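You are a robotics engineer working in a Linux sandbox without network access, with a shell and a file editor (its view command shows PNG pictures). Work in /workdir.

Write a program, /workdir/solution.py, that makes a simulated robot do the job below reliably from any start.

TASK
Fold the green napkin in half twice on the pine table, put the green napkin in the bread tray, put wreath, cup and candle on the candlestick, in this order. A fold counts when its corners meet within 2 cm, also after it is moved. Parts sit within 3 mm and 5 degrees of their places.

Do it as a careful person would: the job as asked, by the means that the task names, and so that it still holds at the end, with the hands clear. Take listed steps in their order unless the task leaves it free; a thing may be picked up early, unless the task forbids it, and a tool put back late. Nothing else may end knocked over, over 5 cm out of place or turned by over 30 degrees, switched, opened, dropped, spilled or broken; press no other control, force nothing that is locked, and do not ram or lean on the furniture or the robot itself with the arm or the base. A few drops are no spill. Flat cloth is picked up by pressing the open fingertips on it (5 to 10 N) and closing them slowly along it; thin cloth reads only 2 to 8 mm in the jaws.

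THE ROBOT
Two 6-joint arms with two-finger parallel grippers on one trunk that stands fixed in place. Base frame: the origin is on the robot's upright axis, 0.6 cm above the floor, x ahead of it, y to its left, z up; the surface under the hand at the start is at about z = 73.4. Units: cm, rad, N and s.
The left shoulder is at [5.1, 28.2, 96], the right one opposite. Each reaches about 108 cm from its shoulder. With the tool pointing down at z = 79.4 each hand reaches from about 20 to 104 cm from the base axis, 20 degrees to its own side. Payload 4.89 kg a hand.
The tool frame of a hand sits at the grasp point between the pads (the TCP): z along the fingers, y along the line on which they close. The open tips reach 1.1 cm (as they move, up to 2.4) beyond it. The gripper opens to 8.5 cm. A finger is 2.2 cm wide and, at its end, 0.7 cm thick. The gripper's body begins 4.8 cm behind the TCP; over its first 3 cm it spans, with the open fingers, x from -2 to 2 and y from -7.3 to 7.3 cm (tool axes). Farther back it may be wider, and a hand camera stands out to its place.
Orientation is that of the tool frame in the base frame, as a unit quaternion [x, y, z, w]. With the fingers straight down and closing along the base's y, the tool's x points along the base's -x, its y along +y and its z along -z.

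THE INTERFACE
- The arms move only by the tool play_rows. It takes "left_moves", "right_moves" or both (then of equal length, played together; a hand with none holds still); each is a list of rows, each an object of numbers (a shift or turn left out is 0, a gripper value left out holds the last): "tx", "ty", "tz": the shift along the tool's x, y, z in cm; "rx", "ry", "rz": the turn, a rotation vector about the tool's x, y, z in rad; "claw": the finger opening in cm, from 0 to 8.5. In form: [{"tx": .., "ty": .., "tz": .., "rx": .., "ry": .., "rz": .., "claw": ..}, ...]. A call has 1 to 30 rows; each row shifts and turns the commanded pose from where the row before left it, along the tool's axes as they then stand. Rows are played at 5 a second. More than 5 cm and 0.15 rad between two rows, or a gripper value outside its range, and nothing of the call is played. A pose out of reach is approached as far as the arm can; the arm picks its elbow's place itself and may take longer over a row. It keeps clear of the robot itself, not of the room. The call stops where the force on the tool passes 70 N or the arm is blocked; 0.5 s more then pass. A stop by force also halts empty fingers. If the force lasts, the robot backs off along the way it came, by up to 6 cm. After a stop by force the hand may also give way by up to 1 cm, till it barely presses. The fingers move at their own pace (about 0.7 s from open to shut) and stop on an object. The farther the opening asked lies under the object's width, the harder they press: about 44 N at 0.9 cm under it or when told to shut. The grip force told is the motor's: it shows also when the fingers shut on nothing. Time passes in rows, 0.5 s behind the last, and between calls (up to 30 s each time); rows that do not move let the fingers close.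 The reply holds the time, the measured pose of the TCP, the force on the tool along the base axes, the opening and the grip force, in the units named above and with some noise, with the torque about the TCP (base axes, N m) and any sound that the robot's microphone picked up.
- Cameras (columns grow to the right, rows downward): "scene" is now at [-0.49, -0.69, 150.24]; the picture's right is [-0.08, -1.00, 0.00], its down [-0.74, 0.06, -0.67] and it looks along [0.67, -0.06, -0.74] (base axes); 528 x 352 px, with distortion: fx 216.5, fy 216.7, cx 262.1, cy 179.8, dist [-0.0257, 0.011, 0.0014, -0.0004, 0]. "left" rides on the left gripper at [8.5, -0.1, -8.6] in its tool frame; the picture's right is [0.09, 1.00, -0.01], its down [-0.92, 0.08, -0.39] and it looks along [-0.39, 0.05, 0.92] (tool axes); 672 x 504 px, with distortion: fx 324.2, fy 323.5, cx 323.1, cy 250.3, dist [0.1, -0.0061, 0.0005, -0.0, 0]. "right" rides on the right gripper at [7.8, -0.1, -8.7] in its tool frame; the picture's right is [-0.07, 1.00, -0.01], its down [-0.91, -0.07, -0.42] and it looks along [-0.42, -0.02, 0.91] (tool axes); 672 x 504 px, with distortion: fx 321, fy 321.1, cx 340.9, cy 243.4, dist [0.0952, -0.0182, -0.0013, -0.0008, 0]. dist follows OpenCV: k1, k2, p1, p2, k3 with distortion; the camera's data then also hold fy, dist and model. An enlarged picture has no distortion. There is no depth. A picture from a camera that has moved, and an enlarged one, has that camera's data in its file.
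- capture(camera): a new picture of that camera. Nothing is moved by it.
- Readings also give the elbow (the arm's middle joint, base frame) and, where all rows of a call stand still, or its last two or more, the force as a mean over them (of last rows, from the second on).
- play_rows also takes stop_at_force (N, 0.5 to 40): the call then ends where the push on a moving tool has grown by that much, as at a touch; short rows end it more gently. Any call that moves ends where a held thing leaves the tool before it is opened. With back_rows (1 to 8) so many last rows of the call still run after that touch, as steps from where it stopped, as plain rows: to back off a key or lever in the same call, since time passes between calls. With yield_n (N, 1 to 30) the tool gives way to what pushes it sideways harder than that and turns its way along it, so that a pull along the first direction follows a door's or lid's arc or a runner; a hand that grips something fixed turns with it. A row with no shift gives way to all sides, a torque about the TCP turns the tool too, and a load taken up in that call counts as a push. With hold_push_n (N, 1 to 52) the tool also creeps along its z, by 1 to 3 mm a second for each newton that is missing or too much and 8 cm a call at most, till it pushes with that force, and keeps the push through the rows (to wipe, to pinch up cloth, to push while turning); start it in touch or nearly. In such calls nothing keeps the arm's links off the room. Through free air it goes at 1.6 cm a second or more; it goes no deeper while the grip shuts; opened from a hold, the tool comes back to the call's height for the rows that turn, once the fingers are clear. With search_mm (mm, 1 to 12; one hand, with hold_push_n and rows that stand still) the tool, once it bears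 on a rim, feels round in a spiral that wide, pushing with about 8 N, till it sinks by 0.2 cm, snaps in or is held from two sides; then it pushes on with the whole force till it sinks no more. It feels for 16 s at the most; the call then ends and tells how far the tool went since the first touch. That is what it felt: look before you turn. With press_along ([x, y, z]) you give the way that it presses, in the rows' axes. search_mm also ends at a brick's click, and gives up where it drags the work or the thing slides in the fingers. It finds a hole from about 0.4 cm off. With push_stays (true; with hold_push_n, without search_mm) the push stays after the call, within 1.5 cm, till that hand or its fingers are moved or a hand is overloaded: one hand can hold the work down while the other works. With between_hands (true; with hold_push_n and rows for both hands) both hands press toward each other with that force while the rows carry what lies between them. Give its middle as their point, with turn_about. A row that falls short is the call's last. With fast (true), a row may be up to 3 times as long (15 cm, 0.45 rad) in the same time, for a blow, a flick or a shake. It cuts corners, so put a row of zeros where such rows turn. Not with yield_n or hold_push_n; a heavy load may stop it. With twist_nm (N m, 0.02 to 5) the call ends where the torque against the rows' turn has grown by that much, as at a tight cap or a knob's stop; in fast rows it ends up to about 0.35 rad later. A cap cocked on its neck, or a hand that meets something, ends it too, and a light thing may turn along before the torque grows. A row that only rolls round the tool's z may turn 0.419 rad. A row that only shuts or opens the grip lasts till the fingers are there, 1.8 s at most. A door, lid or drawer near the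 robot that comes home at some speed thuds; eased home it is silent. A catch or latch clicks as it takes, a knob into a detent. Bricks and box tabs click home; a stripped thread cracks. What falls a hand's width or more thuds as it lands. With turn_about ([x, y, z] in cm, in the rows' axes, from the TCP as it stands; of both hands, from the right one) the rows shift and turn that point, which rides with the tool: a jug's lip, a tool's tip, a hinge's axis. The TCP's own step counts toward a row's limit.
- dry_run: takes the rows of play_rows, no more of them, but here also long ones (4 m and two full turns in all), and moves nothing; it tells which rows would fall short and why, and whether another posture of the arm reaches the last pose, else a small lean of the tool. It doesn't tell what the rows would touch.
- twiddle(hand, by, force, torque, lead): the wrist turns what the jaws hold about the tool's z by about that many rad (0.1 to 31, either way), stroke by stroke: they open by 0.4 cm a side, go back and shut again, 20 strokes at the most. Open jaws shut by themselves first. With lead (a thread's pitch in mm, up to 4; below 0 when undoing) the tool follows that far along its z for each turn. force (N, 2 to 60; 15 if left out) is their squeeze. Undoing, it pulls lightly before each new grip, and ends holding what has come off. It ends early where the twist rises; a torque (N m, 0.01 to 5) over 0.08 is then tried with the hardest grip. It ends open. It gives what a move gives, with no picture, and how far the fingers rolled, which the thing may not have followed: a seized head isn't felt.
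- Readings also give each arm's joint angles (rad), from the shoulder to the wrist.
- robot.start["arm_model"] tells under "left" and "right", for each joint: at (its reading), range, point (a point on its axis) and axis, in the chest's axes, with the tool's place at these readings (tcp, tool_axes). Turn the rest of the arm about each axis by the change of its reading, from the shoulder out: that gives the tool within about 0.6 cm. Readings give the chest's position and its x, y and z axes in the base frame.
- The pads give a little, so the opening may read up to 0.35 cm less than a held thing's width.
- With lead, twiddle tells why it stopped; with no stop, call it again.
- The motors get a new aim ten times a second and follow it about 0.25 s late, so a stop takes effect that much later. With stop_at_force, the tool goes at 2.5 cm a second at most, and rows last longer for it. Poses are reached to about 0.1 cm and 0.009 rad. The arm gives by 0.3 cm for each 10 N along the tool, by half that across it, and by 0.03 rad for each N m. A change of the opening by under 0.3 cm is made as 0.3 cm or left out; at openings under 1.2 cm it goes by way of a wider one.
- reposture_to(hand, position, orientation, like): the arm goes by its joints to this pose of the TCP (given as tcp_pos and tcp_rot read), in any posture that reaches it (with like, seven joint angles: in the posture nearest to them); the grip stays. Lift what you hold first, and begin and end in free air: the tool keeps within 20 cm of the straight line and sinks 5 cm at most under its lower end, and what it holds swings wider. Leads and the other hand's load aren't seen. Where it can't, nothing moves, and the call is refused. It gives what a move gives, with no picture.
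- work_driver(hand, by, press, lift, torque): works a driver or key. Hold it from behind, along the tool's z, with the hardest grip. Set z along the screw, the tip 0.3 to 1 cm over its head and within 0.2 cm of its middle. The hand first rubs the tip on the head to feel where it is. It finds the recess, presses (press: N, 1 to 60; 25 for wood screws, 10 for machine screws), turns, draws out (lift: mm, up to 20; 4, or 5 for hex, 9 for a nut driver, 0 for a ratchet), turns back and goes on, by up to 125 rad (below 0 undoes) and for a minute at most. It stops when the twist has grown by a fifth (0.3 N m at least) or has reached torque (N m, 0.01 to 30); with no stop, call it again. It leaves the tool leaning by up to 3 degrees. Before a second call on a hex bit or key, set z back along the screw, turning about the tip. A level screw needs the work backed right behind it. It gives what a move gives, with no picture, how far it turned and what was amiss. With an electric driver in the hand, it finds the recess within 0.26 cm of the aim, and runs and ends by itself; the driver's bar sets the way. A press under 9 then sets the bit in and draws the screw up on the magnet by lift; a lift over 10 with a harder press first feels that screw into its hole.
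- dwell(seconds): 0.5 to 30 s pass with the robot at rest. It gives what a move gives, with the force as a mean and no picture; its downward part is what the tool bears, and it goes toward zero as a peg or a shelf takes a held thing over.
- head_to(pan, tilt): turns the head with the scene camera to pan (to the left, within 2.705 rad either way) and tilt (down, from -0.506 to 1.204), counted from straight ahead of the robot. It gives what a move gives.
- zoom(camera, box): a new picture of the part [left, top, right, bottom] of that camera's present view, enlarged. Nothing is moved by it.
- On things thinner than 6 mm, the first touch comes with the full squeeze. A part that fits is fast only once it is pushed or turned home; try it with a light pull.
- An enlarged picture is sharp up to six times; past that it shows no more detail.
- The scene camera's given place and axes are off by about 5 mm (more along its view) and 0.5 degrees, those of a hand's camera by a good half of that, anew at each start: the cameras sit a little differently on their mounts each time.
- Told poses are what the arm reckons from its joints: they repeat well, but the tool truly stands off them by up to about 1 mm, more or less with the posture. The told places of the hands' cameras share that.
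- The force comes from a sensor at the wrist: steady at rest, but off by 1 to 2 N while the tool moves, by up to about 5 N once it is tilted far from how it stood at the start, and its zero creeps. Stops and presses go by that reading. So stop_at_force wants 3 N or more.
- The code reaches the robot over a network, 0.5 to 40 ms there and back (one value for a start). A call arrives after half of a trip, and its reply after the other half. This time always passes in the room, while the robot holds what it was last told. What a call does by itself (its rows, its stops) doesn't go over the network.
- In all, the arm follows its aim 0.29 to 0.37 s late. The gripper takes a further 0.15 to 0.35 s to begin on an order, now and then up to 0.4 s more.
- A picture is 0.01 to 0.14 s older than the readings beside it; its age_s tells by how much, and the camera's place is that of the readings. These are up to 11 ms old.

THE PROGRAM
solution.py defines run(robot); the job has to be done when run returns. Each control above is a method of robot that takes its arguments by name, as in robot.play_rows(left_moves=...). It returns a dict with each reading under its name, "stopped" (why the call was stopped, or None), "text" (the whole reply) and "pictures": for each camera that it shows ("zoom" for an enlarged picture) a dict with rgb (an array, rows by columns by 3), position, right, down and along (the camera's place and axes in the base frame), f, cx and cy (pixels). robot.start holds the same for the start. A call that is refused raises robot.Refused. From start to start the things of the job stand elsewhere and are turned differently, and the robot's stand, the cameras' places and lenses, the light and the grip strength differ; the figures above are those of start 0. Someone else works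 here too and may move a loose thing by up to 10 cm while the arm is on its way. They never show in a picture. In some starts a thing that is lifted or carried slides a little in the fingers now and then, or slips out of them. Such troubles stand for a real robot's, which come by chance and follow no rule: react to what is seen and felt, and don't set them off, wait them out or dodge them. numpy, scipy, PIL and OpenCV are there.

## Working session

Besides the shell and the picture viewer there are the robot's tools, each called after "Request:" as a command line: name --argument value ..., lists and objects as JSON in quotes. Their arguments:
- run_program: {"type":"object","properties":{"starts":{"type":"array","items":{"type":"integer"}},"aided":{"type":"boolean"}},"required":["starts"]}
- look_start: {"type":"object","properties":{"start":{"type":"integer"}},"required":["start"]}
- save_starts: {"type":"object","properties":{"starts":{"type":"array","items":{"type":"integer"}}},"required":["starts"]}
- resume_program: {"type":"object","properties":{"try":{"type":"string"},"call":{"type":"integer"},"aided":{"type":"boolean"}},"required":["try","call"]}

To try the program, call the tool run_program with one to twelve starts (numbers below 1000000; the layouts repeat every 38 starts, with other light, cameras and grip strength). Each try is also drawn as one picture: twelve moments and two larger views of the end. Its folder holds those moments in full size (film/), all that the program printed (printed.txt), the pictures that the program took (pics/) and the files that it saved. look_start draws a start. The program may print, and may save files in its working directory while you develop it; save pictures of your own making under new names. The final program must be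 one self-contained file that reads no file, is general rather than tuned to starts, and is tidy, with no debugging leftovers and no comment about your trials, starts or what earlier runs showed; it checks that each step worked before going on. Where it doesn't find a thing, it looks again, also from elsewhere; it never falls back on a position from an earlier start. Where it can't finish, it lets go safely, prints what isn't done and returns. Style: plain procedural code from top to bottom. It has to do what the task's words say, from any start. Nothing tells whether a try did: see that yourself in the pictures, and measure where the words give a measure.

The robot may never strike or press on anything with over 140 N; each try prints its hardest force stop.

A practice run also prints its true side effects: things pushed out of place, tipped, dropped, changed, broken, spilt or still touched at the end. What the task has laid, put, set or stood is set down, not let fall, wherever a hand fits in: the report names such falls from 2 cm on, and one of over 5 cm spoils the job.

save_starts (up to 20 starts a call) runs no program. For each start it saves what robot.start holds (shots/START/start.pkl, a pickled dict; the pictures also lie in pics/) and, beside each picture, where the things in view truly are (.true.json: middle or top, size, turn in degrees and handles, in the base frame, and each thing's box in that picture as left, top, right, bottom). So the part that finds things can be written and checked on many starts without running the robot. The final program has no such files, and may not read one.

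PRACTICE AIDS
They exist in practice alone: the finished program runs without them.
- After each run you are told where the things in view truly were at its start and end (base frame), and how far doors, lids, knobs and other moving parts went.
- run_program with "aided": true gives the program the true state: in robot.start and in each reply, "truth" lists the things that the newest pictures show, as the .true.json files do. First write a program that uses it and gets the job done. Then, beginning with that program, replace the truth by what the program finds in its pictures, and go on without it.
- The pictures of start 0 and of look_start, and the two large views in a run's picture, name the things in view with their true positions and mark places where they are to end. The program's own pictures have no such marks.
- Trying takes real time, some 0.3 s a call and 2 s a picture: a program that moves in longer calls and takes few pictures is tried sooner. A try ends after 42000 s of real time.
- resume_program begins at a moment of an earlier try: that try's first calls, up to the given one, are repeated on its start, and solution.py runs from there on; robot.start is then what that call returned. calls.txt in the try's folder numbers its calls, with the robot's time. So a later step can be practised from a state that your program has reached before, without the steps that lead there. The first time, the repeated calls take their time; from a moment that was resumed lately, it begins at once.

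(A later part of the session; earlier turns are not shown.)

```bash
cd /workdir/dev; cat src/20_pictures.py src/25_things.py src/30_survey.py src/90_run.py
```

```text
# ---------------------------------------------------------------- pictures

def camera_pose(job, picture):
    """A picture's viewpoint and axes (right, down, along) in the table frame, with the mount's error taken out."""
    axes = np.column_stack([picture["right"], picture["down"], picture["along"]])
    error, mount = job.mount_error[picture["camera"]], picture["mount"]
    place = picture["position"] + mount @ error[:3]
    axes = Rotation.from_rotvec(mount @ error[3:]).as_matrix() @ axes
    return (place - job.origin) @ job.axes, job.axes.T @ axes


def project(job, picture, points):
    """Pixel columns and rows of points in the table frame; far outside for points out of view."""
    place, axes = camera_pose(job, picture)
    seen = (points - place) @ axes
    depth = np.maximum(seen[..., 2], 1e-3)
    x, y = np.clip(seen[..., 0] / depth, -1.7, 1.7), np.clip(seen[..., 1] / depth, -1.7, 1.7)
    k1, k2, p1, p2, k3 = picture.get("dist", np.zeros(5))
    r2 = x * x + y * y
    gain = 1 + r2 * (k1 + r2 * (k2 + r2 * k3))
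    x, y = x * gain + 2 * p1 * x * y + p2 * (r2 + 2 * x * x), y * gain + 2 * p2 * x * y + p1 * (r2 + 2 * y * y)
    return picture["cx"] + picture["f"] * x, picture["cy"] + picture.get("fy", picture["f"]) * y


def colours(job, picture, points):
    """The colours at a two-dimensional array of points; NaN outside the picture."""
    u, v = project(job, picture, points)
    rgb = picture["rgb"] * job.gains[picture["camera"]]
    return cv2.remap(*map(np.float32, (rgb, u, v)), cv2.INTER_LINEAR, borderValue=(np.nan,) * 3)


def look(job, camera, points=None):
    """A new picture, enlarged on the given points if there are any."""
    whole = job.robot.capture(camera=camera)["pictures"][camera]
    extra = {"camera": camera, "mount": np.column_stack([whole["right"], whole["down"], whole["along"]])}
    whole = {**whole, **extra}
    if points is None:
        return whole
    u, v = project(job, whole, points)
    size = np.array(whole["rgb"].shape[1::-1])
    low, high = np.array([u.min(), v.min()]), np.array([u.max(), v.max()])
    margin = np.maximum(size / 6 - (high - low), 2) / 2
    box = np.clip([low - margin, high + margin], 0, size).astype(int).ravel()
    if min(box[2:] - box[:2]) < 16:
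        return whole
    return {**job.robot.zoom(camera=camera, box=box.tolist())["pictures"]["zoom"], **extra}


def circle(centre, radius, count=24):
    return centre + radius * along(np.arange(count) * 2 * np.pi / count)


def grid(centre, half, pitch):
    """A level square of points round a centre. The first index runs along x."""
    steps = np.arange(-half, half + pitch / 2, pitch)
    x, y = np.meshgrid(steps, steps, indexing="ij")
    return centre + np.stack([x, y, 0 * x], axis=-1)


def profiles(start, end, offsets, count=40):
    """Rows of points across a line. Positive offsets lie to its right."""
    return np.linspace(start, end, count)[:, None] + offsets[:, None] * along(heading_of(end - start) - np.pi / 2)


def is_green(rgb):
    return rgb[..., 1] > 1.06 * np.maximum(rgb[..., 0], rgb[..., 2]) + 3


def is_wood(rgb):
    return (rgb[..., 0] > 0.98 * rgb[..., 1]) & (rgb[..., 0] > 1.25 * rgb[..., 2] + 4)


def rectangle(centre, heading, length, width):
    """Corners in anticlockwise order. For heading 0: near left, near right, far right, far left."""
    return centre + np.array([[-1, 1, 0], [-1, -1, 0], [1, -1, 0], [1, 1, 0]]) * [length / 2, width / 2, 0] @ turn_z(heading).T


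def box_round(points, margin):
    centre, size, degrees = cv2.minAreaRect(points[:, :2].astype(np.float32))
    return rectangle(at_height(centre, points[0, 2]), np.radians(degrees), *np.add(size, 2 * margin))


def side_lengths(corners):
    return np.linalg.norm(np.roll(corners, -1, axis=0) - corners, axis=1)


def sides(corners):
    return list(zip(corners, np.roll(corners, -1, axis=0)))


def right_of(points, start, end):
    """How far points lie to the right of a line, which is outside for the sides of an outline."""
    return (points - start) @ along(heading_of(end - start) - np.pi / 2)


def outside(points, corners):
    return np.max([right_of(points, *side) for side in sides(corners)], axis=0)


# ---------------------------------------------------------------- finding things

def table_map(job, picture, z):
    """A picture redrawn as seen from straight above, and sorted by colour against the table top's own."""
    points = grid(at_height(job.middle, z), 70, PITCH)
    rgb = cv2.GaussianBlur(colours(job, picture, points), (3, 3), 0)
    tints = np.log(rgb + 8) @ np.array([[1, -1, 0], [0, 1, -1], [0, 1, 0]]).T
    wood = tints[is_wood(rgb) & np.all(np.abs(points - job.middle)[..., :2] < [24, 42], axis=-1)]
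    usual = np.median(wood[wood[:, 2] >= np.median(wood[:, 2])], axis=0) if len(wood) else np.nan
    redder, yellower, lighter = np.moveaxis(tints - usual, -1, 0)
    bare = (np.abs(redder) < 0.1) & (np.abs(yellower) < 0.12) & (lighter > -0.45)
    return points, rgb, {
        "cloth": ndimage.binary_closing(is_green(rgb), np.ones((15, 15))) & ~bare,   # with its pale stripes
        "leaf": (redder < -0.26) & (yellower > -0.25),
        "grey": (redder < -0.04) & (redder + yellower < -0.15) & ~is_green(rgb),
        "brass": (redder > -0.15) & (yellower > -0.05),
        "red": (redder > 0.22) & (redder > yellower + 0.15),
        "dark": (lighter < -0.62) & ~is_green(rgb) & (points[..., 0] > 0),
        "bare": bare,
    }


def read_map(job, values, points):
    cells = np.moveaxis(points - job.middle, -1, 0)[:2] / PITCH + len(values) // 2
    return ndimage.map_coordinates(values, cells, order=1, mode="nearest")


def in_work_area(job, points):
    return np.all(np.abs(points - job.middle)[..., :2] < [40, 55], axis=-1)


def find_patch(job, picture, colour, width, length, z):
    """The rectangle round the patch of this colour that comes closest to the given size, or None."""
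    points, _, masks = table_map(job, picture, z)
    rim = min(0.3 * width, 6.0)
    closed = cv2.morphologyEx(masks[colour].astype(np.uint8), cv2.MORPH_CLOSE, np.ones([1 + 2 * round(rim / 2)] * 2))
    cores, count = ndimage.label(ndimage.distance_transform_edt(ndimage.binary_fill_holes(closed)) * PITCH > rim)
    best, least = None, 0.5
    for label in range(1, count + 1):
        corners = box_round(points[cores == label], rim)
        misfit = np.abs(np.log(np.sort(side_lengths(corners)[:2]) / [width, length])).sum()
        if misfit < least and in_work_area(job, corners.mean(axis=0)):
            best, least = corners, misfit
    return best


def find_tray(job, picture):
    """The square that has a dark band inside it and bare table round it, or None."""
    points, _, masks = table_map(job, picture, 1.5)
    shade = ndimage.gaussian_filter(np.float32(masks["dark"]) - masks["bare"], 1.5)
    best, most = None, 0.9
    for heading in np.arange(-np.pi / 4, np.pi / 4, 0.03):
        places = moved(points[::2, ::2], job.middle, heading, 0)
        turned = read_map(job, shade, places)
        sums = {cells: cv2.boxFilter(turned, -1, (cells, cells), normalize=False) for cells in range(43, 74, 2)}
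        allowed = in_work_area(job, places)
        for cells in range(51, 66, 2):
            score = allowed * (2 * sums[cells] - sums[cells - 8] - sums[cells + 8]) / (16 * cells)
            if score.max() > most:
                most, width = score.max(), 2 * PITCH * cells
                best = rectangle(places.reshape(-1, 3)[score.argmax()], heading, width, width)
    job.dbg = most  #DBG
    return best


def roundness(rgb, radii, pitch):
    """For each radius and each place on a map, how well edges follow all quarters of that circle (at most 1)."""
    slopes = np.gradient(cv2.GaussianBlur(np.log(rgb + 15), (0, 0), 0.8), axis=(0, 1))
    edges = np.nan_to_num(((slopes[0] + 1j * slopes[1]) ** 2).sum(axis=2))
    edges /= np.abs(edges) + 0.002
    offsets = np.round(grid(np.zeros(3), int(max(radii) / pitch) + 3, 1)) @ [1, 1j, 0]
    scores = []
    for radius in radii:
        arc = np.exp(-(np.abs(offsets) - radius / pitch) ** 2) * (offsets.real > 0) * (offsets.imag >= 0)
        quarters = [np.rot90(arc / arc.sum(), k) * np.exp(-2j * np.angle(offsets)) for k in range(4)]
        scores.append(np.min([fftconvolve(edges, quarter, "same").real for quarter in quarters], axis=0))
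    return np.array(scores)


def find_round_thing(job, picture, thing):
    """Roughly where a round thing stands on the table beside the napkin, or None."""
    points, rgb, masks = table_map(job, picture, thing.height)
    wreathed = thing is STICK and job.wreathed
    distance = np.linalg.norm(grid(np.zeros(3), 5, PITCH), axis=-1)
    band = (distance >= thing.band[0]) & (distance <= thing.band[1])
    score = roundness(rgb, thing.radius * np.array([0.93, 1, 1.07]), PITCH).max(axis=0)
    score *= fftconvolve(masks["leaf" if wreathed else thing.colour], band / band.sum(), "same")
    score *= in_work_area(job, points) & (outside(points, job.napkin) > 1)
    if thing is not STICK:
        score *= np.linalg.norm((points - job.socket)[..., :2], axis=-1) > 3
    return points.reshape(-1, 3)[score.argmax()] if score.max() > (0.13 if wreathed else 0.3) else None


def concentricity(job, picture, centre, rims):
    """How well the edges along spokes from a centre fall on the same radii."""
    spokes = circle(0, 1, 120)[:, None] * np.arange(*rims, 0.02)[:, None]
    rgb = ndimage.gaussian_filter1d(np.log(colours(job, picture, centre + spokes) + 15), 0.8, axis=1)
    edges = np.nan_to_num((np.gradient(rgb, axis=1) ** 2).sum(axis=2))
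    return ((edges / (edges + 0.0005)).mean(axis=0) ** 3).sum()


def find_circles(job, picture, guess, rims, spread):
    """The common middle of level circles near a guess and the radius of the clearest, or None."""
    pitch = 0.025 + 0.006 * rims[1]
    points, radii = grid(guess, rims[1] + spread + 0.2, pitch), np.arange(*rims, pitch)
    score = np.maximum(roundness(colours(job, picture, points), radii, pitch) - 0.3, 0)
    score *= np.linalg.norm(points - guess, axis=-1) < spread
    row, column = np.unravel_index((score ** 2).sum(axis=0).argmax(), score.shape[1:])
    job.dbg = score[:, row, column].max() + 0.3  #DBG
    if not score.any():
        return None
    centre = points[row, column]
    for half, step in ((0.3, 0.06), (0.06, 0.02)):
        centre = max(grid(centre, half, step).reshape(-1, 3), key=lambda place: concentricity(job, picture, place, rims))
    return centre, radii[score[:, row, column].argmax()]


def look_for_circles(job, camera, guess, rims, spread):
    return find_circles(job, look(job, camera, circle(guess, rims[1] + spread + 0.5)), guess, rims, spread)


def look_at_table(job):
    return look(job, "scene", rectangle(job.middle, 0, 74, 116))


def look_from_above(job, offset):
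    """A hand camera's picture from high above a place this far from the middle of the work area."""
    hand = "left" if offset[1] >= 0 else "right"
    park(job, [other for other in HANDS if other != hand])
    rise(job, [hand])
    move(job, {hand: (at_height(job.middle[:2] + offset, 33), turn_z(-SIDE[hand] * np.pi / 2) @ DOWN)}, claw=8.5)
    return look(job, hand)


def search(job, name, offsets, finder, *description):
    """Looks for a thing from one viewpoint after another. An offset of None stands for the scene camera."""
    for offset in offsets:
        if offset is None:
            park(job)
        found = finder(job, look_at_table(job) if offset is None else look_from_above(job, offset), *description)
        if found is not None:
            return found
        print("  not seen", name, offset)  #DBG
    raise RuntimeError(f"the {name} was not found")


# ---------------------------------------------------------------- finding the napkin

def hem_points(job, picture, start, end, spread):
    """Points near a line at which green cloth gives way to wood."""
    points = profiles(start, end, np.arange(-spread - 0.4, spread + 1.2, 0.04))[1:-1]
    found = []
    for row, rgb in zip(points, cv2.blur(np.nan_to_num(colours(job, picture, points)), (3, 1))):
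        green = np.lib.stride_tricks.sliding_window_view(is_green(rgb), 36)
        for first in np.flatnonzero(green[:, :8].all(axis=1) & ~green[:, 8] & ~green[:, 14:].any(axis=1))[:1]:
            tint = rgb[first:first + 24] @ [-1, 1, 0]
            if is_wood(rgb[first + 23]):
                found.append(row[first + np.argmin(tint > (tint[0] + tint[-1]) / 2)])
    found, eye = np.reshape(found, (-1, 3)), camera_pose(job, picture)[0]
    return found[eye[2] > 0.55 * np.linalg.norm(found - eye, axis=1)]


def moved(points, pivot, turn, by):
    return pivot + by + (points - pivot) @ turn_z(turn).T


def track_outline(job, corners):
    """Fits an expected outline of the cloth to what all three cameras show. None if it doesn't lie about there."""
    centre = corners.mean(axis=0)
    pictures = [look(job, "scene", centre + 1.3 * (corners - centre)), *(look(job, hand) for hand in HANDS)]

    def outline(values):
        return moved(corners, centre, values[2] / 20, at_height(values, 0)) + np.pad(values[3:].reshape(4, 2), ((0, 0), (0, 1)))

    def misfit(values):
        errors = [np.arcsinh(right_of(points, *side) / 0.2) for points, side in zip(hems, sides(outline(values)))]
        return np.concatenate([values[:3] / 10, values[3:] / 0.25, *errors])

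    values = np.zeros(11)
    for spread in (3, 1.5, 0.7):
        hems = [np.vstack([hem_points(job, picture, *side, spread) for picture in pictures]) for side in sides(outline(values))]
        hems = [points[points[:, 0] > 1] for points in hems]
        values = least_squares(misfit, values).x
    counts = np.reshape([len(points) for points in hems], (2, 2))
    job.dbg = counts.ravel()  #DBG
    return outline(values) if counts.sum(axis=0).min() >= 12 else None


def find_napkin(job):
    """Updates the napkin's outline, and looks for it afresh if it isn't where it was. Its corners keep their order."""
    found = track_outline(job, job.napkin)
    if found is None:
        print("  lost", job.dbg)  #DBG
        shape = job.napkin - job.napkin.mean(axis=0)
        patch = search(job, "napkin", CLOTH_VIEWS, find_patch, "cloth", *np.sort(side_lengths(shape)[:2]), 0.1)
        patch = max((np.roll(patch, k, axis=0) for k in range(4)), key=lambda corners: np.sum(corners * shape))
        turn = heading_of(patch[1] - patch[0]) - heading_of(shape[1] - shape[0])
        found = track_outline(job, moved(shape, 0, turn, patch.mean(axis=0)))
    if found is None:
        raise RuntimeError("the napkin does not lie flat on the table")
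    job.napkin = found


# ---------------------------------------------------------------- survey

def balance_colours(job):
    """Takes out each camera's colour cast, judging by the greenest part of the work area, which is the napkin."""
    for camera in CAMERAS:
        rgb = colours(job, look(job, camera), grid(job.middle, 30, 0.5)).reshape(-1, 3)
        rgb = rgb[np.isfinite(rgb).all(axis=1)] + 1
        greenness = (rgb[:, 1] + 20) / (rgb[:, 0] + 20)
        cloth = np.median(rgb[greenness >= np.percentile(greenness, 80)], axis=0)
        job.gains[camera] = np.clip(NAPKIN_COLOUR * cloth[1] / cloth, 0.78, 1.28)


def calibrate(job, pictures, corners, spread):
    """Finds the errors of the camera mounts that make all pictures agree on the flat napkin's outline."""
    leeway = np.concatenate([np.repeat([0.5, 0.009] if camera == "scene" else [0.3, 0.005], 3) for camera in CAMERAS])
    sightings = []
    for picture in pictures:
        place, axes = camera_pose(job, picture)
        for side, (start, end) in enumerate(sides(corners)):
            sightings.append((picture, side, (hem_points(job, picture, start, end, spread) - place) @ axes))

    def misfit(values):
        job.mount_error = dict(zip(CAMERAS, values[8:].reshape(-1, 6)))
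        outline = sides(corners + np.pad(values[:8].reshape(4, 2), ((0, 0), (0, 1))))
        errors = [values[8:] / leeway]
        for picture, side, rays in sightings:
            place, axes = camera_pose(job, picture)
            rays = rays @ axes.T
            off = right_of(place + rays * (corners[0, 2] - place[2]) / rays[:, 2:], *outline[side])
            errors.append(np.arcsinh(off / 0.2))
        return np.concatenate(errors)

    values = least_squares(misfit, np.zeros(8 + len(leeway)), x_scale=np.concatenate([np.ones(8), leeway])).x
    misfit(values)
    job.dbg = misfit(values)[18:] * 0.2  #DBG
    return corners + np.pad(values[:8].reshape(4, 2), ((0, 0), (0, 1)))


def find_table_edge(job, pictures, corners):
    """A point on the table's near edge and the heading across it: the line that all pictures show in one place."""
    middle = at_height(corners.mean(axis=0), 0)
    offsets = np.arange(15, 50, 0.05)
    best = (0, None, None)
    for heading in np.arange(-0.3, 0.3, 0.003):
        points = profiles(middle - 36 * along(heading - np.pi / 2), middle + 36 * along(heading - np.pi / 2), offsets, 48)
        bare = outside(points, corners)[:, 2:-2] > 0.4
        steps = []
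        for picture in pictures:
            rgb = np.log(colours(job, picture, points) + 10)
            steps.append(np.where(bare, np.minimum(np.abs(rgb[:, 4:] - rgb[:, :-4]).sum(axis=2), 1), np.nan))
        score = np.nansum(steps, axis=(0, 1)) / (np.isfinite(steps).sum(axis=(0, 1)) + 20)
        if score.max() > best[0]:
            best = (score.max(), middle - offsets[2 + np.argmax(score)] * along(heading), heading)
    return best[1:]


def find_open_napkin(job):
    return search(job, "napkin", CLOTH_VIEWS, find_patch, "cloth", NAPKIN_WIDTH, NAPKIN_WIDTH, 0.1)


def measure_napkin(job):
    """Looks at the napkin from all sides and feels its height. Returns its outline and the hands' pictures, or None."""
    centre, pictures = find_open_napkin(job).mean(axis=0), []
    for x, y, z, yaw, roll, lean in [(-6, 18, 24, 0.5, 0, 0), (2, 19, 15, -0.8, -0.5, 0), (-8, 20, 15, -2.5, 0, -0.6),
                                     (-16, 20, 22, -1.57, 0, 0), (-13, 12, 7, -1.57, 0, 0)]:
        move(job, {hand: tips_at(centre + [x, y * side, z], turn_y(lean) @ turn_x(roll * side) @ turn_z(yaw * side) @ DOWN)
                   for hand, side in SIDE.items()}, claw=8.5)
        pictures += [look(job, hand) for hand in HANDS]
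    shift(job, ["left"], -4 * UP, step=1, claw=5)
    touched = shift(job, ["left"], -5.8 * UP, step=0.2, stop_at_force=4)
    height = pose(job, "left")[0][2] - tip_reach(5) - 0.1
    corners = find_open_napkin(job)
    print("  survey", touched is not None, corners.mean(axis=0) - centre, height)  #DBG
    if not touched or np.linalg.norm(corners.mean(axis=0) - centre) > 0.6:
        return None
    job.origin = job.origin + height * UP
    overview = look(job, "scene", circle(centre, 31))
    for spread in (4.5, 3, 1, 0.6):
        corners = calibrate(job, [*pictures, overview], corners, spread)
    print("calib", len(job.dbg), job.dbg.std(), side_lengths(corners), np.array(list(job.gains.values()))[:, ::2])  #DBG
    return (corners, pictures) if np.ptp(side_lengths(corners)) < 2 else None


def survey(job):
    """Calibrates the cameras on the flat napkin and sets up the table frame."""
    job.now = job.robot.head_to(pan=0, tilt=0.85)
    balance_colours(job)
    measured = measure_napkin(job) or measure_napkin(job) or measure_napkin(job)
    if not measured:
        raise RuntimeError("the napkin could not be measured")
    corners, pictures = measured
    point, heading = find_table_edge(job, pictures, corners)
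    origin = (point @ along(heading) - 0.2) * along(heading)
    job.origin, job.axes = job.origin + origin, turn_z(heading)
    corners = (corners - origin) @ job.axes
    job.napkin = np.roll(corners, -np.argmax(corners @ [-1, 1, 0]), axis=0)
    job.middle = np.array([28, job.napkin[:, 1].mean(), 0])
    place, axes = pose(job, "left")
    job.left_camera = (camera_pose(job, look(job, "left"))[0] - place) @ axes


# ---------------------------------------------------------------- the job

def let_go_safely(job):
    """Sets down whatever the hands still hold."""
    put_back(job)
    for hand in HANDS:
        if holds_cloth(job, [hand]):
            shift(job, [hand], (3.5 - pose(job, hand)[0][2]) * UP, step=0.5, stop_at_force=4)
            set_claw(job, hand, 4)


def run(robot):
    job = SimpleNamespace(robot=robot, now=robot.start, origin=np.array([0, 0, 73.8]), axes=np.eye(3),
                          middle=np.array([65.0, 0, 0]), socket=None, wreathed=False, picked_at=None,
                          gains=dict.fromkeys(CAMERAS, 1.0), mount_error=dict.fromkeys(CAMERAS, np.zeros(6)))
    job.robot = Spy(robot); variant(job)  #DBG
    steps = [("finding the table and the napkin", survey), ("the first fold", fold_first), ("the second fold", fold_second),
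             ("napkin in the tray", put_in_tray), ("wreath on the candlestick", put_wreath),
             ("cup on the candlestick", put_cup), ("candle in the candlestick", put_candle)]
    steps = steps[:V.get("steps", 7)]  #DBG
    try:
        while steps:
            steps[0][1](job)
            steps.pop(0)
    except (RuntimeError, robot.Refused) as trouble:
        print(f"Stopped because {trouble}. Not done: {', '.join(name for name, _ in steps)}.")
        print(traceback.format_exc())  #DBG
        let_go_safely(job)
    park(job)
```

```bash
cd /workdir/dev; cat src/60_parts.py src/dbg.py; cat e23.py; cat ed.py fs.py logs.sh
```

```text
# ---------------------------------------------------------------- the candlestick

def slanted(heading, lean=SLANT):
    """Tool axes with the fingers pointing down and along a heading, the camera on the upper side."""
    return turn_z(heading) @ turn_y(-lean) @ turn_z(np.pi) @ DOWN


def free_heading(job, place, at_stick=False):
    """A heading from which the slanted left hand can come down on a place."""
    for heading in (0.6, 1.0, 0.35, 1.4, -0.35, -0.6, 1.9, -1.0, -1.5, 2.4):
        poses = [tips_at(at_height(place, z) + along(heading), slanted(heading)) for z in (15, 8, 1)]
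        if (at_stick or clear_of_stick(job, poses)) and in_reach(job, {"left": poses}):
            return heading
    raise RuntimeError("a part is out of the hand's reach")


def camera_over(job, place, z, heading, **options):
    """Puts the left camera straight above a place, with the fingertips at the given height."""
    axes = slanted(heading)
    goal = at_height(place - axes @ job.left_camera, z - axes[2, 2] * tip_reach(0))
    return move(job, {"left": (goal, axes)}, **options)


def locate(job, thing, place=None):
    """Brings the left camera over a round thing. Returns its middle, its radius and the hand's heading."""
    for attempt in range(5):
        if attempt or place is None:
            place = search(job, thing.name, PART_VIEWS[max(attempt - 1, 0):], find_round_thing, thing)
        heading = free_heading(job, place, thing is STICK)
        rise(job, ["left"])
        camera_over(job, place, 13, heading, claw=8.5)
        found = look_for_circles(job, "left", at_height(place, thing.height), thing.rims, 1.5)
        if found:
            check(job, thing.name, found[0], found[1], job.dbg, heading)  #DBG
            return *found, heading
        print("  no circles", thing.name, job.dbg)  #DBG
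    raise RuntimeError(f"the {thing.name} was not found")


def locate_stick(job):
    """Finds the top of the socket. The candlestick is as tall as its foot is wide."""
    place, radius, job.stick_heading = locate(job, STICK, job.socket)
    if not job.wreathed:
        job.socket = at_height(place, 2 * radius - 0.08)
    elif np.linalg.norm((place - job.socket)[:2]) > 0.2:   # the bare foot gave the finer measure
        job.socket = at_height(place, job.socket[2])


def ring_grip(ring, bottom, heading):
    """The tool pose that holds wreath or cup with the middle of its underside at a given place."""
    return tips_at(bottom + ring.grip * UP + 0.7 * along(heading), slanted(heading), ring.width)


def holds(job, width):
    return abs(gap(job, "left") - width) < 0.7


def let_go(job, opening):
    set_claw(job, "left", opening)
    shift(job, ["left"], 1.5 * UP, step=1)
    job.picked_at = None


def put_back(job):
    """Sets down what the left hand still holds where it was picked up."""
    if job.picked_at and gap(job, "left") > 1:
        for place, axes in (pose(job, "left"), job.picked_at):
            move(job, {"left": (at_height(place, CLEAR + 8), axes)}, step=3)
        move(job, {"left": (job.picked_at[0] + 2 * UP, job.picked_at[1])}, step=3)
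        shift(job, ["left"], -2.3 * UP, step=0.3, stop_at_force=4)
        let_go(job, min(gap(job, "left") + 2, 8.5))
    job.picked_at = None


def pick_ring(job, ring):
    place, _, heading = locate(job, ring)
    move(job, {"left": ring_grip(ring, at_height(place, 3), heading)})
    found = look_for_circles(job, "left", place, ring.rims, 1)
    if not found:
        return False
    move(job, {"left": ring_grip(ring, at_height(found[0], 0), heading)}, claw=7, step=0.6, stop_at_force=12)
    set_claw(job, "left", ring.width - 1.2)
    print("  grip", gap(job, "left"), job.now["left_grasp_force"])  #DBG
    job.picked_at = pose(job, "left")
    if not holds(job, ring.width):
        let_go(job, 7.5)
    rise(job, ["left"], step=2)
    return holds(job, ring.width)


def centre_ring(job, ring):
    """Holds the ring right over the socket, and checks through its hole that the socket is still there."""
    move(job, {"left": ring_grip(ring, job.socket + 1.5 * UP, job.stick_heading)}, step=3)
    for _ in range(3):
        picture = look(job, "left", circle(job.socket + 3 * UP, 4))
        rim = find_circles(job, picture, job.socket + (1.5 + ring.height) * UP, ring.rims, 1.2)
        if not holds(job, ring.width) or not rim:
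            return False
        check(job, ring.name, rim[0], job.dbg)  #DBG
        error = at_height(job.socket - rim[0], 0)
        if np.linalg.norm(error) < 0.06:
            break
        shift(job, ["left"], error)
    socket = find_circles(job, picture, job.socket, SOCKET_RIMS, 0.8)
    print("  socket", socket and socket[0] - job.socket, job.dbg)  #DBG
    return bool(socket) and np.linalg.norm(socket[0] - job.socket) < 0.5


def lower_ring(job, ring):
    """Lowers the held ring till it rests, feeling for the way if it catches, and lets go."""
    seated = ring_grip(ring, job.socket * [1, 1, ring.seat], job.stick_heading)[0][2]
    for _ in range(3):
        shift(job, ["left"], (seated - 0.8 - pose(job, "left")[0][2]) * UP, step=0.35, stop_at_force=4)
        place, axes = pose(job, "left")
        print("  above seat", place[2] - seated)  #DBG
        if place[2] < seated + 1.0 or not holds(job, ring.width):
            let_go(job, 7.5)
            return
        play(job, {"left": [{}] * 3}, hold_push_n=8, search_mm=5, press_along=(-UP @ axes).tolist())


def fit_ring(job, ring):
    """One try at taking wreath or cup from the table to its seat."""
    if pick_ring(job, ring) and centre_ring(job, ring):
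        lower_ring(job, ring)
    put_back(job)


def wreath_offset(job):
    """How far the wreath sits off the candlestick's axis, seen from above. None if it isn't on it."""
    centre = job.socket * [1, 1, WREATH.seat] + 0.3 * UP
    points = grid(centre, 6.5, 0.05)
    distance = np.linalg.norm(points - centre, axis=-1)
    leaves = is_green(cv2.GaussianBlur(colours(job, look(job, "left", circle(centre, 7)), points), (3, 3), 0))
    leaves = ndimage.binary_opening(leaves, iterations=2) & (distance < 6) | (distance < 2.3)
    print("  leaves", leaves.sum() * 0.05 ** 2)  #DBG
    return at_height(points[leaves].mean(axis=0) - centre, 0) if leaves.sum() * 0.05 ** 2 > 28 else None


def put_wreath(job):
    nudges = 0
    for _ in range(8):
        locate_stick(job)
        offset = wreath_offset(job)
        if offset is None:
            fit_ring(job, WREATH)
            continue
        job.wreathed = True
        print("  offset", offset); result(job, "wreath")  #DBG
        if np.linalg.norm(offset) < (0.2, 0.24, 0.3)[min(nudges, 2)]:
            return
        move(job, {"left": ring_grip(WREATH, job.socket + offset, job.stick_heading)}, claw=7.5)
        shift(job, ["left"], (WREATH.seat - 1) * job.socket[2] * UP, step=0.5, stop_at_force=8)
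        set_claw(job, "left", WREATH.width - 1.2)
        shift(job, ["left"], 0.6 * UP - offset, step=0.3)
        lower_ring(job, WREATH)
        nudges += 1
    raise RuntimeError("the wreath does not sit in its place")


def cup_is_seated(job):
    """Whether the scene camera finds the cup's rim round the socket at the height of its seat."""
    park(job)
    rim = job.socket * [1, 1, CUP.seat] + CUP.height * UP
    found = look_for_circles(job, "scene", rim, CUP.rims, 1.5)
    print("  cup rim", found and found[0] - rim, job.dbg); result(job, "cup")  #DBG
    return bool(found) and np.linalg.norm(found[0] - rim) < 0.7


def put_cup(job):
    for _ in range(5):
        fit_ring(job, CUP)
        if cup_is_seated(job):
            return
        locate_stick(job)
        if cup_is_seated(job):
            return
    raise RuntimeError("the cup does not sit in its place")


def candle_outline(job, picture, start, end, across):
    """Middles and widths of the red body on cuts along a line, one per millimetre. The width is 0 where there is none."""
    points = np.linspace(start, end, round(np.linalg.norm(end - start) / 0.1))[:, None] + np.arange(-3, 3, 0.03)[:, None] * across
    rgb = cv2.blur(np.nan_to_num(colours(job, picture, points)), (3, 3))
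    redness = rgb @ [1, -2, 1] / (rgb[..., 0] + 20)
    red = redness > max(0.2, (np.percentile(redness, 93) + max(np.percentile(redness, 40), 0)) / 2)
    red = ndimage.binary_closing(ndimage.binary_opening(red, np.ones((3, 9))), np.ones((1, 25)))
    counts = red.sum(axis=1)
    return (points * red[..., None]).sum(axis=1) / np.maximum(counts, 1)[:, None], 0.03 * counts


def find_lying_candle(job, centre, heading):
    """The middle of the candle's blunt foot and the heading from its point to the foot, or None."""
    picture = look(job, "left", circle(centre, 10))
    middles, widths = candle_outline(job, picture, centre - 10 * along(heading), centre + 10 * along(heading), along(heading + np.pi / 2))
    body, shaft = np.flatnonzero(widths > 0.6), middles[np.abs(widths - CANDLE_WIDTH) < 0.4]
    if not 120 < len(body) < 170 or len(shaft) < 80 or body[0] < 3 or body[-1] > len(widths) - 4:
        return None
    heading = heading_of(shaft[-40:].mean(axis=0) - shaft[:40].mean(axis=0))
    if widths[body[:12]].sum() > widths[body[-12:]].sum():
        body, heading = body[::-1], wrap(heading + np.pi)
    return shaft.mean(axis=0) + (middles[body[-1]] - shaft.mean(axis=0)) @ along(heading) * along(heading), heading


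def pick_candle(job):
    """Takes the candle by its middle. Returns its foot and its axis in the tool frame, or None."""
    corners = search(job, "candle", PART_VIEWS, find_patch, "red", 2.3, 13.8, 1.4)
    start, end = sides(corners)[np.argmax(side_lengths(corners))]
    centre, heading = corners.mean(axis=0), heading_of(end - start) % np.pi
    for z in (13, 13, 6):
        for lean in (SLANT, 0.45, 0.2, 0):
            poses = [tips_at(at_height(centre - back * along(heading), height), slanted(heading, lean))
                     for back, height in ((4 * lean, z), (0, 1))]
            if clear_of_stick(job, poses) and in_reach(job, {"left": poses}):
                break
        move(job, {"left": poses[0]}, claw=8.5)
        found = find_lying_candle(job, centre, heading)
        if not found:
            return None
        foot, heading = found
        centre = foot - 7.2 * along(heading)
    check(job, "candle", centre, heading, lean)  #DBG
    set_claw(job, "left", 3.8)
    tips = at_height(centre, 0.7 + 1.1 * np.sin(lean)) + 1.2 * lean * along(heading)
    move(job, {"left": tips_at(tips + 2.5 * UP, slanted(heading, lean))})
    shift(job, ["left"], -2.5 * UP, step=0.4, stop_at_force=6)
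    set_claw(job, "left", 0)
    place, axes = job.picked_at = pose(job, "left")
    print("  grip", gap(job, "left"), job.now["left_grasp_force"], place - tips_at(tips, axes)[0])  #DBG
    if not holds(job, CANDLE_WIDTH):
        let_go(job, min(gap(job, "left") + 2, 8.5))
    rise(job, ["left"], step=2)
    return SimpleNamespace(foot=(foot - place) @ axes, axis=-along(heading) @ axes) if holds(job, CANDLE_WIDTH) else None


def sight_candle(job, picture):
    """The plane through the camera that holds the upright candle's axis, and the heights of its ends. Or None."""
    eye = camera_pose(job, picture)[0]
    across = along(heading_of(job.socket - eye) + np.pi / 2)
    middles, widths = candle_outline(job, picture, job.socket + UP, job.socket + 18 * UP, across)
    full = np.abs(widths - CANDLE_WIDTH) < 0.35
    if full.sum() < 25:
        return None
    shaft = middles[np.abs(widths - np.median(widths[full])) < 0.1]
    slope = (eye[2] - job.socket[2]) / np.linalg.norm((eye - job.socket)[:2])
    heights = middles[widths > 0.6, 2]
    return SimpleNamespace(eye=eye, normal=np.linalg.svd(shaft - eye)[2][2],
                           foot=heights[0] + 0.42 * CANDLE_WIDTH * slope, top=heights[-1])


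def crossing(eyes, normals, z):
    """The point at this height on two planes."""
    return np.linalg.solve([*normals, UP], [normals[0] @ eyes[0], normals[1] @ eyes[1], z])


def measure_candle(job):
    """The upright candle's foot, axis and top height, and the socket if it shows, from two cameras. Or None."""
    column = np.vstack([circle(job.socket - UP, 3), circle(job.socket + 17 * UP, 3)])
    pictures = [look(job, camera, column) for camera in ("left", "scene")]
    views = [sight_candle(job, picture) for picture in pictures]
    if not all(views):
        print("  views", views)  #DBG
        return None
    eyes = [view.eye for view in views]
    foot, above = (crossing(eyes, [view.normal for view in views], views[1].foot + z) for z in (0, 1))
    rims = [find_circles(job, picture, job.socket, SOCKET_RIMS, 0.8) for picture in pictures]
    socket = None
    if all(rims):
        socket = crossing(eyes, [np.cross(rim[0] - eye, UP) for rim, eye in zip(rims, eyes)], job.socket[2])
    print("  candle off", foot - job.socket, np.degrees(above - foot)[:2], views[0].foot - views[1].foot, "top", views[1].top - job.socket[2], "socket", socket is not None and socket - job.socket); result(job, "candle")  #DBG
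    return SimpleNamespace(foot=foot, axis=(above - foot) / np.linalg.norm(above - foot), top=views[1].top, socket=socket)


def line_up_candle(job, held):
    """Turns the candle upright and brings its foot right over the socket."""
    for heading in (-0.9, -0.7, -0.5, -0.3, -0.1):
        axes = turn_z(heading) @ turn_y(np.arcsin(-held.axis[2]) - np.pi / 2) @ DOWN
        if in_reach(job, {"left": [(job.socket + z * UP - axes @ held.foot, axes) for z in (5, -3)]}):
            break
    shift(job, ["left"], 7 * UP, step=3)
    move(job, {"left": (job.socket + 5 * UP - axes @ held.foot, axes)}, step=3)
    for _ in range(5):
        if not holds(job, CANDLE_WIDTH):
            return False
        move(job, {"left": (job.socket + 2.5 * UP - axes @ held.foot, axes)}, step=0.5, stop_at_force=6)
        seen = measure_candle(job)
        if not seen or seen.socket is None:
            return False
        job.socket = seen.socket
        place, axes = pose(job, "left")
        held.foot, held.axis = (seen.foot - place) @ axes, seen.axis @ axes
        error = np.linalg.norm((seen.foot - job.socket)[:2])
        if error < 0.06 and np.linalg.norm(seen.axis[:2]) < 0.02:
            break
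        axes = Rotation.from_rotvec(np.cross(seen.axis, UP)).as_matrix() @ axes
    return error < 0.3


def push_candle_home(job, held):
    """Lowers the candle into the socket, presses it upright to the bottom and lets go."""
    place, axes = pose(job, "left")
    level = job.socket[2] - (axes @ held.foot)[2]   # the tool's height when the foot is at the socket's rim
    shift(job, ["left"], (level - 3.3 - place[2]) * UP, step=0.25, stop_at_force=4)
    for _ in range(4):
        depth = level - pose(job, "left")[0][2]
        print("  depth", depth)  #DBG
        if not holds(job, CANDLE_WIDTH):
            break
        feel = {} if depth > 1.5 else {"search_mm": 2 if depth > 0.4 else 5}
        play(job, {"left": [{}] * 4}, hold_push_n=15, press_along=(-UP @ axes).tolist(), **feel)
        seen = measure_candle(job)
        if seen and np.linalg.norm(seen.axis[:2]) > 0.02:
            shift(job, ["left"], -np.linalg.norm(held.foot) * at_height(seen.axis, 0), step=0.2)
        elif level - pose(job, "left")[0][2] > 1.8:
            break
    print("  depth", level - pose(job, "left")[0][2]); result(job, "candle")  #DBG
    if level - pose(job, "left")[0][2] > 1.8 or not holds(job, CANDLE_WIDTH):
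        let_go(job, 6)
        shift(job, ["left"], 2 * UP - 7 * along(heading_of(axes[:, 2])), step=2, claw=8.5)


def candle_stands(job):
    seen = measure_candle(job)
    return bool(seen) and np.linalg.norm(seen.axis[:2]) < 0.085 and abs(seen.top / job.socket[2] - 2.2) < 0.08


def put_candle(job):
    for _ in range(5):
        held = pick_candle(job)
        if held and line_up_candle(job, held):
            push_candle_home(job, held)
            if not job.picked_at and candle_stands(job):
                return
        put_back(job)
        locate_stick(job)
    raise RuntimeError("the candle does not stand in the socket")


# ---- development aids
import pickle, traceback
def print(*a):
    with open('log.txt', 'a') as f: f.write(' '.join(str(np.round(x, 2).tolist()) if isinstance(x, (np.ndarray, float, np.floating)) else str(x) for x in a) + '\n')
TRUTH = {}
FULL = {'candlestick': 'brass candlestick', 'wreath': 'leaf wreath', 'cup': 'drip cup', 'candle': 'red candle', 'tray': 'bread tray', 'napkin': 'green napkin'}
def note(r):
    for t in r.get('truth', []): TRUTH[t['name'] + ('_top' if 'top' in t else '')] = t
    return r
class Spy:
    def __init__(s, robot): s.r = robot; s.aided = 'truth' in robot.start; note(robot.start); s.stale = True
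    def __getattr__(s, k): return getattr(s.r, k)
    def capture(s, **k): s.stale = False; return note(s.r.capture(**k))
    def play_rows(s, **k): s.stale = True; return s.r.play_rows(**k)
def fresh(job):
    if job.robot.aided and job.robot.stale: job.robot.capture(camera='scene')
    return job.robot.aided
def tc(job, name): return (np.array(TRUTH[FULL[name]]['centre']) - job.origin) @ job.axes
def check(job, name, place, *more):
    print('  t', job.now['time'], name, 'seen off', (place - (tc(job, name) if fresh(job) else 0))[:2], *more)
def result(job, name):
    if fresh(job):
        t = TRUTH[FULL[name]]; s = TRUTH[FULL['candlestick']]
        print('  t', job.now['time'], 'RESULT', name, (tc(job, name) - tc(job, 'candlestick'))[:2], 'bottom/s', round((t['foot_top_z'][0] - s['foot_top_z'][0]) / s['size'][2], 3), 'tilt', t['tilt'], 's', s['size'][2])
def napkin_truth(job, tag, *more):
    if not fresh(job): return print('t', job.now['time'], tag, *more)
    t = TRUTH['green napkin']; C = (np.array(t['own_corners']) - job.origin) @ job.axes
    if not ORDER: ORDER.extend(int(np.argmin(np.linalg.norm(C - c, axis=1))) for c in job.napkin)
    C = C[ORDER]
    print('t', job.now['time'], tag, ' '.join('%.1f,%.1f' % tuple(c[:2]) for c in C), 'top %.1f' % (t['top_z'] - job.origin[2]), *more)
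    return C
_look = look; COUNT = [0]
def look(job, camera, points=None):
    pic = _look(job, camera, points); COUNT[0] += 1
    names = [f.name for f in traceback.extract_stack()[:-1] if not f.name.startswith(('look', '<', 'search'))]
    state = {k: v for k, v in vars(job).items() if k not in ('robot', 'now', 'dbg', 'room')}
    pickle.dump({'pic': pic, 'truth': dict(TRUTH), **state, 'now': {k: v for k, v in job.now.items() if k.startswith(('left_', 'right_', 'time'))}}, open('%03d_%s_%s.pkl' % (COUNT[0], names[-1], camera), 'wb'))
    return pic
_play = play
def play(job, rows, **options):
    why = _play(job, rows, **options)
    if why and 'as was asked' not in why: print('  t', job.now['time'], 'ENDED', why[:80], [l[:200] for l in job.now['text'].split('\n') if 'out of reach' in l], [f.name for f in traceback.extract_stack()[-6:-1]])
    return why
def fold_truth(job, *more):
    if not fresh(job): return print('t', job.now['time'], 'FOLD', *more)
    t = TRUTH['green napkin']; C = ((np.array(t['own_corners']) - job.origin) @ job.axes)[ORDER]
    print('t', job.now['time'], 'FOLD', ' '.join('%.1f,%.1f,%.1f' % tuple(c) for c in C), '| pairs %.1f %.1f' % (np.linalg.norm(C[0] - C[3]), np.linalg.norm(C[1] - C[2])), 'max %.2f' % np.linalg.norm(C[:, None] - C, axis=2).max(), 'top %.1f' % (t['top_z'] - job.origin[2]), *more)
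ORDER = []
V = {}; V1 = {}; V2 = {}
exec(open('/workdir/dev/ed.py').read())
sub('25_things.py','def find_tray(','def roundness(','''def find_tray(job, picture):
    """The square that has a dark band inside it and bare table round it, or None."""
    points, _, masks = table_map(job, picture, 1.5)
    shade = ndimage.gaussian_filter(np.float32(masks["dark"]) - masks["bare"], 1.5)
    best, most = None, 0.9
    for heading in np.arange(-np.pi / 4, np.pi / 4, 0.03):
        places = moved(points[::2, ::2], job.middle, heading, 0)
        turned = read_map(job, shade, places)
        sums = {cells: cv2.boxFilter(turned, -1, (cells, cells), normalize=False) for cells in range(43, 74, 2)}
        allowed = in_work_area(job, places)
        for cells in range(51, 66, 2):
            score = allowed * (2 * sums[cells] - sums[cells - 8] - sums[cells + 8]) / (16 * cells)
            if score.max() > most:
                most, width = score.max(), 2 * PITCH * cells
                best = rectangle(places.reshape(-1, 3)[score.argmax()], heading, width, width)
    job.dbg = most  #DBG
    return best


''')
rep('00_head.py','TRAY_WIDTH = 29.0\n','')
sub('40_cloth.py','def free_napkin(','def look_round(','''def ease_tray_off(job, tray, contact):
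    """Holds the cloth down beside the tray, and pulls the tray aside by its rim till the cloth stops holding it back."""
    axes, centre = turn_z(tray_heading(tray)), at_height(tray.mean(axis=0), 1.1)
    wall = np.sign((contact - centre) @ axes[:, 0]) * (side_lengths(tray)[0] / 2 - 1)
    grips = {"left": tips_at(at_height(contact, 0.3) + [0, 5.5, 0], DOWN, 6),
             "right": tips_at(centre + axes @ [wall, -1, 0], axes @ turn_z(np.pi / 2) @ DOWN)}
    if not in_reach(job, {hand: [grip] for hand, grip in grips.items()}):
        return
    hover(job, grips)
    unloaded = job.now["right_wrist_force"][1]
    move(job, grips, step=1.2)
    play(job, {"left": [{}] * 4}, hold_push_n=10, push_stays=True)
    set_claw(job, "right", 0)
    print("  rim", gap(job, "right"), unloaded, job.now["right_wrist_force"])  #DBG
    for step in (1.5, 0.7, 0.7, 0.7, 0.7):
        shift(job, ["right"], np.array([0, -step, 0]), step=0.3, stop_at_force=20)
        napkin_truth(job, "  pull", job.now["left_wrist_force"], job.now["right_wrist_force"])  #DBG
        if job.now["right_wrist_force"][1] < unloaded + 4:
            break
    set_claw(job, "right", 4)
    shift(job, HANDS, 3 * UP, step=1)


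def smooth_right_hem(job, end):
    """Draws one end of the right hem outward till no ridge shortens it any more."""
    for _ in range(3):
        park(job)
        find_napkin(job)
        _, right, _, left = side_lengths(job.napkin)
        napkin_truth(job, "  smooth", right, left)  #DBG
        if left - right < 0.5:
            return
        heading = heading_of(job.napkin[2] - job.napkin[1])
        outward = along(heading) * (1 if end == 2 else -1)
        press = {"right": tips_at(at_height(job.napkin[end], 0.3) - 2 * outward + [0, 5.5, 0], turn_z(heading) @ DOWN, 6)}
        hover(job, press)
        move(job, press, step=1.2)
        shift(job, press, (left - right + 2) * outward, step=0.4, hold_push_n=4.5)
        shift(job, press, 3 * UP, step=1)


def free_napkin(job):
    """Where the tray touches the napkin, the hem may be caught under it."""
    tray = search(job, "tray", TRAY_VIEWS, find_tray)
    hem = np.linspace(*job.napkin[1:3], 81)[3:-3]
    gaps = outside(hem, tray)
    print("  tray gap", gaps.min())  #DBG
    if gaps.min() < 0.3:
        ease_tray_off(job, tray, hem[gaps.argmin()])
        smooth_right_hem(job, 1 if gaps.argmin() < len(hem) / 2 else 2)


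''')
rep('40_cloth.py','''    if V.get("free"): return  #DBG\n''','')
rep('../p4.py','''    if job.robot.aided:
        s = {240.3: 11, 216.7: 14, 242.5: 900003, 287.1: 900006}.get(round(float(job.now['pictures']['scene']['f']), 1), 0)
        V.update(steps=2, free=1, pin=30 if s > 100 else 10)
''','''    if job.robot.aided:
        V.update(steps=3)
''')
import os
os.chdir('/workdir/dev/src')
def sub(f,a,b,new):
    s=open(f).read(); i=s.index(a); j=s.index(b,i) if b else len(s); open(f,'w').write(s[:i]+new+s[j:])
def rep(f,a,b):
    s=open(f).read(); assert a in s,a; open(f,'w').write(s.replace(a,b))
import sys,glob,re,numpy as np
for d in sorted(glob.glob('/workdir/runs/'+sys.argv[1]+'*')):
    L=open(d+'/log.txt').read().split('\n'); o=[d.split('/')[-1],' '.join(re.findall(r"'aim': (\S+?)[,}]",L[0]))]
    for l in L:
        if l.startswith('  grip left') or l.startswith('  grip right'): o.append(('\n   ' if 'left' in l else '')+'d%s s%s t%s'%tuple(l.split()[3:6]))
        if 'hem ahead' in l: o.append('m'+l.split()[-1])
        if 'FOLD' in l and '|' in l:
            C=np.array([list(map(float,c.split(','))) for c in l.split()[3:7]]); mx=float(re.search(r'max (\S+)',l)[1])
            f=lambda v:','.join('%.1f'%x for x in v)
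            o.append('[%s %s]'%(f(C[0]-C[3]),f(C[1]-C[2])) if mx>20 else '[%s max %.1f]'%(f((C[0]+C[3]-C[1]-C[2])/2),mx))
        if 'Stopped' in l: o.append(l[:70])
    print(*o)
for d in $(ls -d /workdir/runs/* | tail -$1); do echo "== $(basename $d)"; grep -v "~" $d/log.txt | grep -E "${2:-.}" | cut -c1-200; done
```

```bash
cd /workdir/dev; ls ../runs | tail -12; for d in $(ls -d ../runs/039* | head -3); do echo == $d; grep -E "pull|gap|smooth" $d/log.txt | cut -c1-170; done
```

```text
038_start11
038_start14
038_start900003
038_start900006
039_start11
039_start14
039_start49
039_start52
039_start87
039_start90
039_start900003
039_start900006
== ../runs/039_start11
  tray gap -1.22 [43.0, -28.91, 0.1]
t 49.8   pull0 7.9,13.5 5.0,-26.4 44.9,-29.1 47.8,10.8 top 0.7 [-1.5, 2.6, 18.0] [-3.9, -1.0, 0.7]
t 63.2   pull 7.9,13.5 5.0,-26.4 44.9,-29.1 47.8,10.8 top 0.7 [-0.4, 2.1, 18.0] [-3.1, -1.5, 0.4]
t 76.6   pull 7.9,13.5 5.0,-26.4 44.9,-29.1 47.8,10.8 top 0.7 [0.0, 1.7, 17.9] [-2.1, 1.3, 0.0]
t 89.9   pull 7.9,13.5 5.0,-26.4 44.9,-29.1 47.8,10.8 top 0.7 [1.3, -0.5, 17.3] [-2.8, 5.9, 0.2]
t 103.3   pull 8.0,13.4 5.1,-26.5 44.9,-29.3 47.9,10.6 top 0.7 [1.0, -3.1, 17.0] [-2.9, 7.8, 0.2]
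t 116.7   pull 8.6,13.0 5.4,-26.9 45.2,-30.0 48.5,9.9 top 0.7 [-1.4, 1.9, 15.2] [0.8, 0.5, 0.1]
t 130.0   pull 8.6,13.0 5.4,-26.9 45.1,-30.0 48.5,9.9 top 0.7 [-1.4, 1.9, 15.3] [-0.4, 0.7, -0.3]
t 143.4   pull 8.6,13.0 5.4,-26.9 45.1,-30.0 48.5,9.9 top 0.7 [-1.3, 1.7, 15.1] [0.5, 1.1, -0.1]
t 156.8   pull 8.6,13.0 5.4,-26.9 44.1,-29.7 48.5,9.9 top 0.7 [-1.4, 1.7, 15.2] [0.2, 2.3, -0.1]
t 170.1   pull 8.6,13.0 5.5,-26.9 44.0,-29.7 48.5,9.8 top 0.7 [-0.9, 1.1, 15.0] [-0.5, 2.8, 0.3]
t 183.5   pull 8.6,12.9 5.7,-27.0 44.1,-29.8 48.5,9.8 top 0.7 [-1.1, -0.1, 15.0] [0.1, 3.6, 0.0]
t 191.3   smooth end 8.6,12.9 5.6,-27.0 44.2,-29.8 48.5,9.8 top 0.7
== ../runs/039_start14
  tray gap -0.23 [17.35, -14.29, 0.1]
t 51.3   pull0 3.2,24.9 5.5,-15.0 45.2,-12.9 43.2,27.1 top 0.6 [-1.3, 1.4, 18.2] [1.6, -0.1, 2.5]
t 64.8   pull 3.2,24.9 5.5,-15.0 45.2,-12.9 43.2,27.1 top 0.6 [-1.1, 1.4, 17.7] [1.8, -0.1, 2.1]
t 78.2   pull 3.2,24.9 5.5,-15.0 45.2,-12.9 43.2,27.1 top 0.6 [-1.1, 0.5, 17.7] [2.0, 5.4, 2.4]
t 91.6   pull 3.2,24.9 5.5,-15.1 45.1,-13.1 43.2,26.9 top 0.6 [-1.6, -1.6, 17.3] [1.7, 5.9, 2.8]
t 105.0   pull 3.3,24.7 5.6,-15.3 45.1,-13.3 43.2,26.7 top 0.6 [-1.9, -2.9, 16.8] [2.2, 6.0, -0.1]
t 118.5   pull 3.3,24.6 5.7,-15.4 45.1,-13.4 43.2,26.6 top 0.6 [-1.7, -2.9, 16.8] [2.3, 5.6, 0.0]
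t 131.9   pull 3.2,24.3 6.1,-15.6 45.0,-13.7 43.1,26.3 top 1.1 [-1.8, -3.0, 16.6] [1.6, 5.7, 0.0]
t 145.3   pull 3.1,24.1 6.3,-15.9 44.8,-14.0 43.0,25.9 top 1.3 [-3.9, -0.7, 19.2] [0.5, 6.0, -0.3]
t 158.7   pull 3.1,24.1 6.2,-15.9 44.9,-14.1 43.0,25.9 top 1.3 [-1.3, -2.3, 16.7] [-0.8, 0.6, -0.5]
t 172.1   pull 3.1,24.1 6.2,-15.9 44.9,-14.1 43.0,25.9 top 1.3 [-1.4, -2.0, 16.8] [0.5, 0.3, -1.8]
t 185.5   pull 3.1,24.1 6.2,-15.9 44.9,-14.1 43.0,25.9 top 1.3 [-1.2, -2.1, 16.6] [0.6, 0.3, -2.3]
t 193.1   smooth end 3.1,24.1 6.1,-15.8 44.8,-14.1 43.0,25.9 top 1.2
== ../runs/039_start49
  tray gap -0.99 [43.47, -28.94, 0.1]
t 45.9   pull 8.2,13.4 5.1,-26.5 44.8,-29.5 48.1,10.2 top 2.0 [0.9, 1.1, -4.6]
t 47.5   pull 8.5,13.2 5.3,-26.7 44.8,-29.7 48.4,9.8 top 3.3 [-0.1, 0.7, -3.4]
t 49.2   pull 8.9,12.8 5.6,-27.1 44.9,-29.9 48.7,9.4 top 4.6 [0.4, 0.1, -4.3]
t 50.8   pull 9.2,12.4 5.9,-27.5 44.9,-30.0 49.1,9.0 top 5.9 [0.6, 1.1, -3.8]
t 52.5   pull 9.7,11.8 6.2,-28.0 44.9,-30.2 49.5,8.4 top 7.2 [0.1, 0.4, -4.0]
t 59.1   pull 9.9,11.6 6.4,-28.2 45.0,-30.1 49.8,8.1 top 7.2 [0.6, 0.3, -3.3]
t 65.8   pull 9.9,11.6 6.4,-28.2 44.9,-30.1 49.8,8.1 top 7.2 [1.0, 0.6, -3.9]
t 76.1   smooth end 9.9,11.6 6.4,-28.2 44.7,-31.3 49.8,8.1 top 0.9
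```

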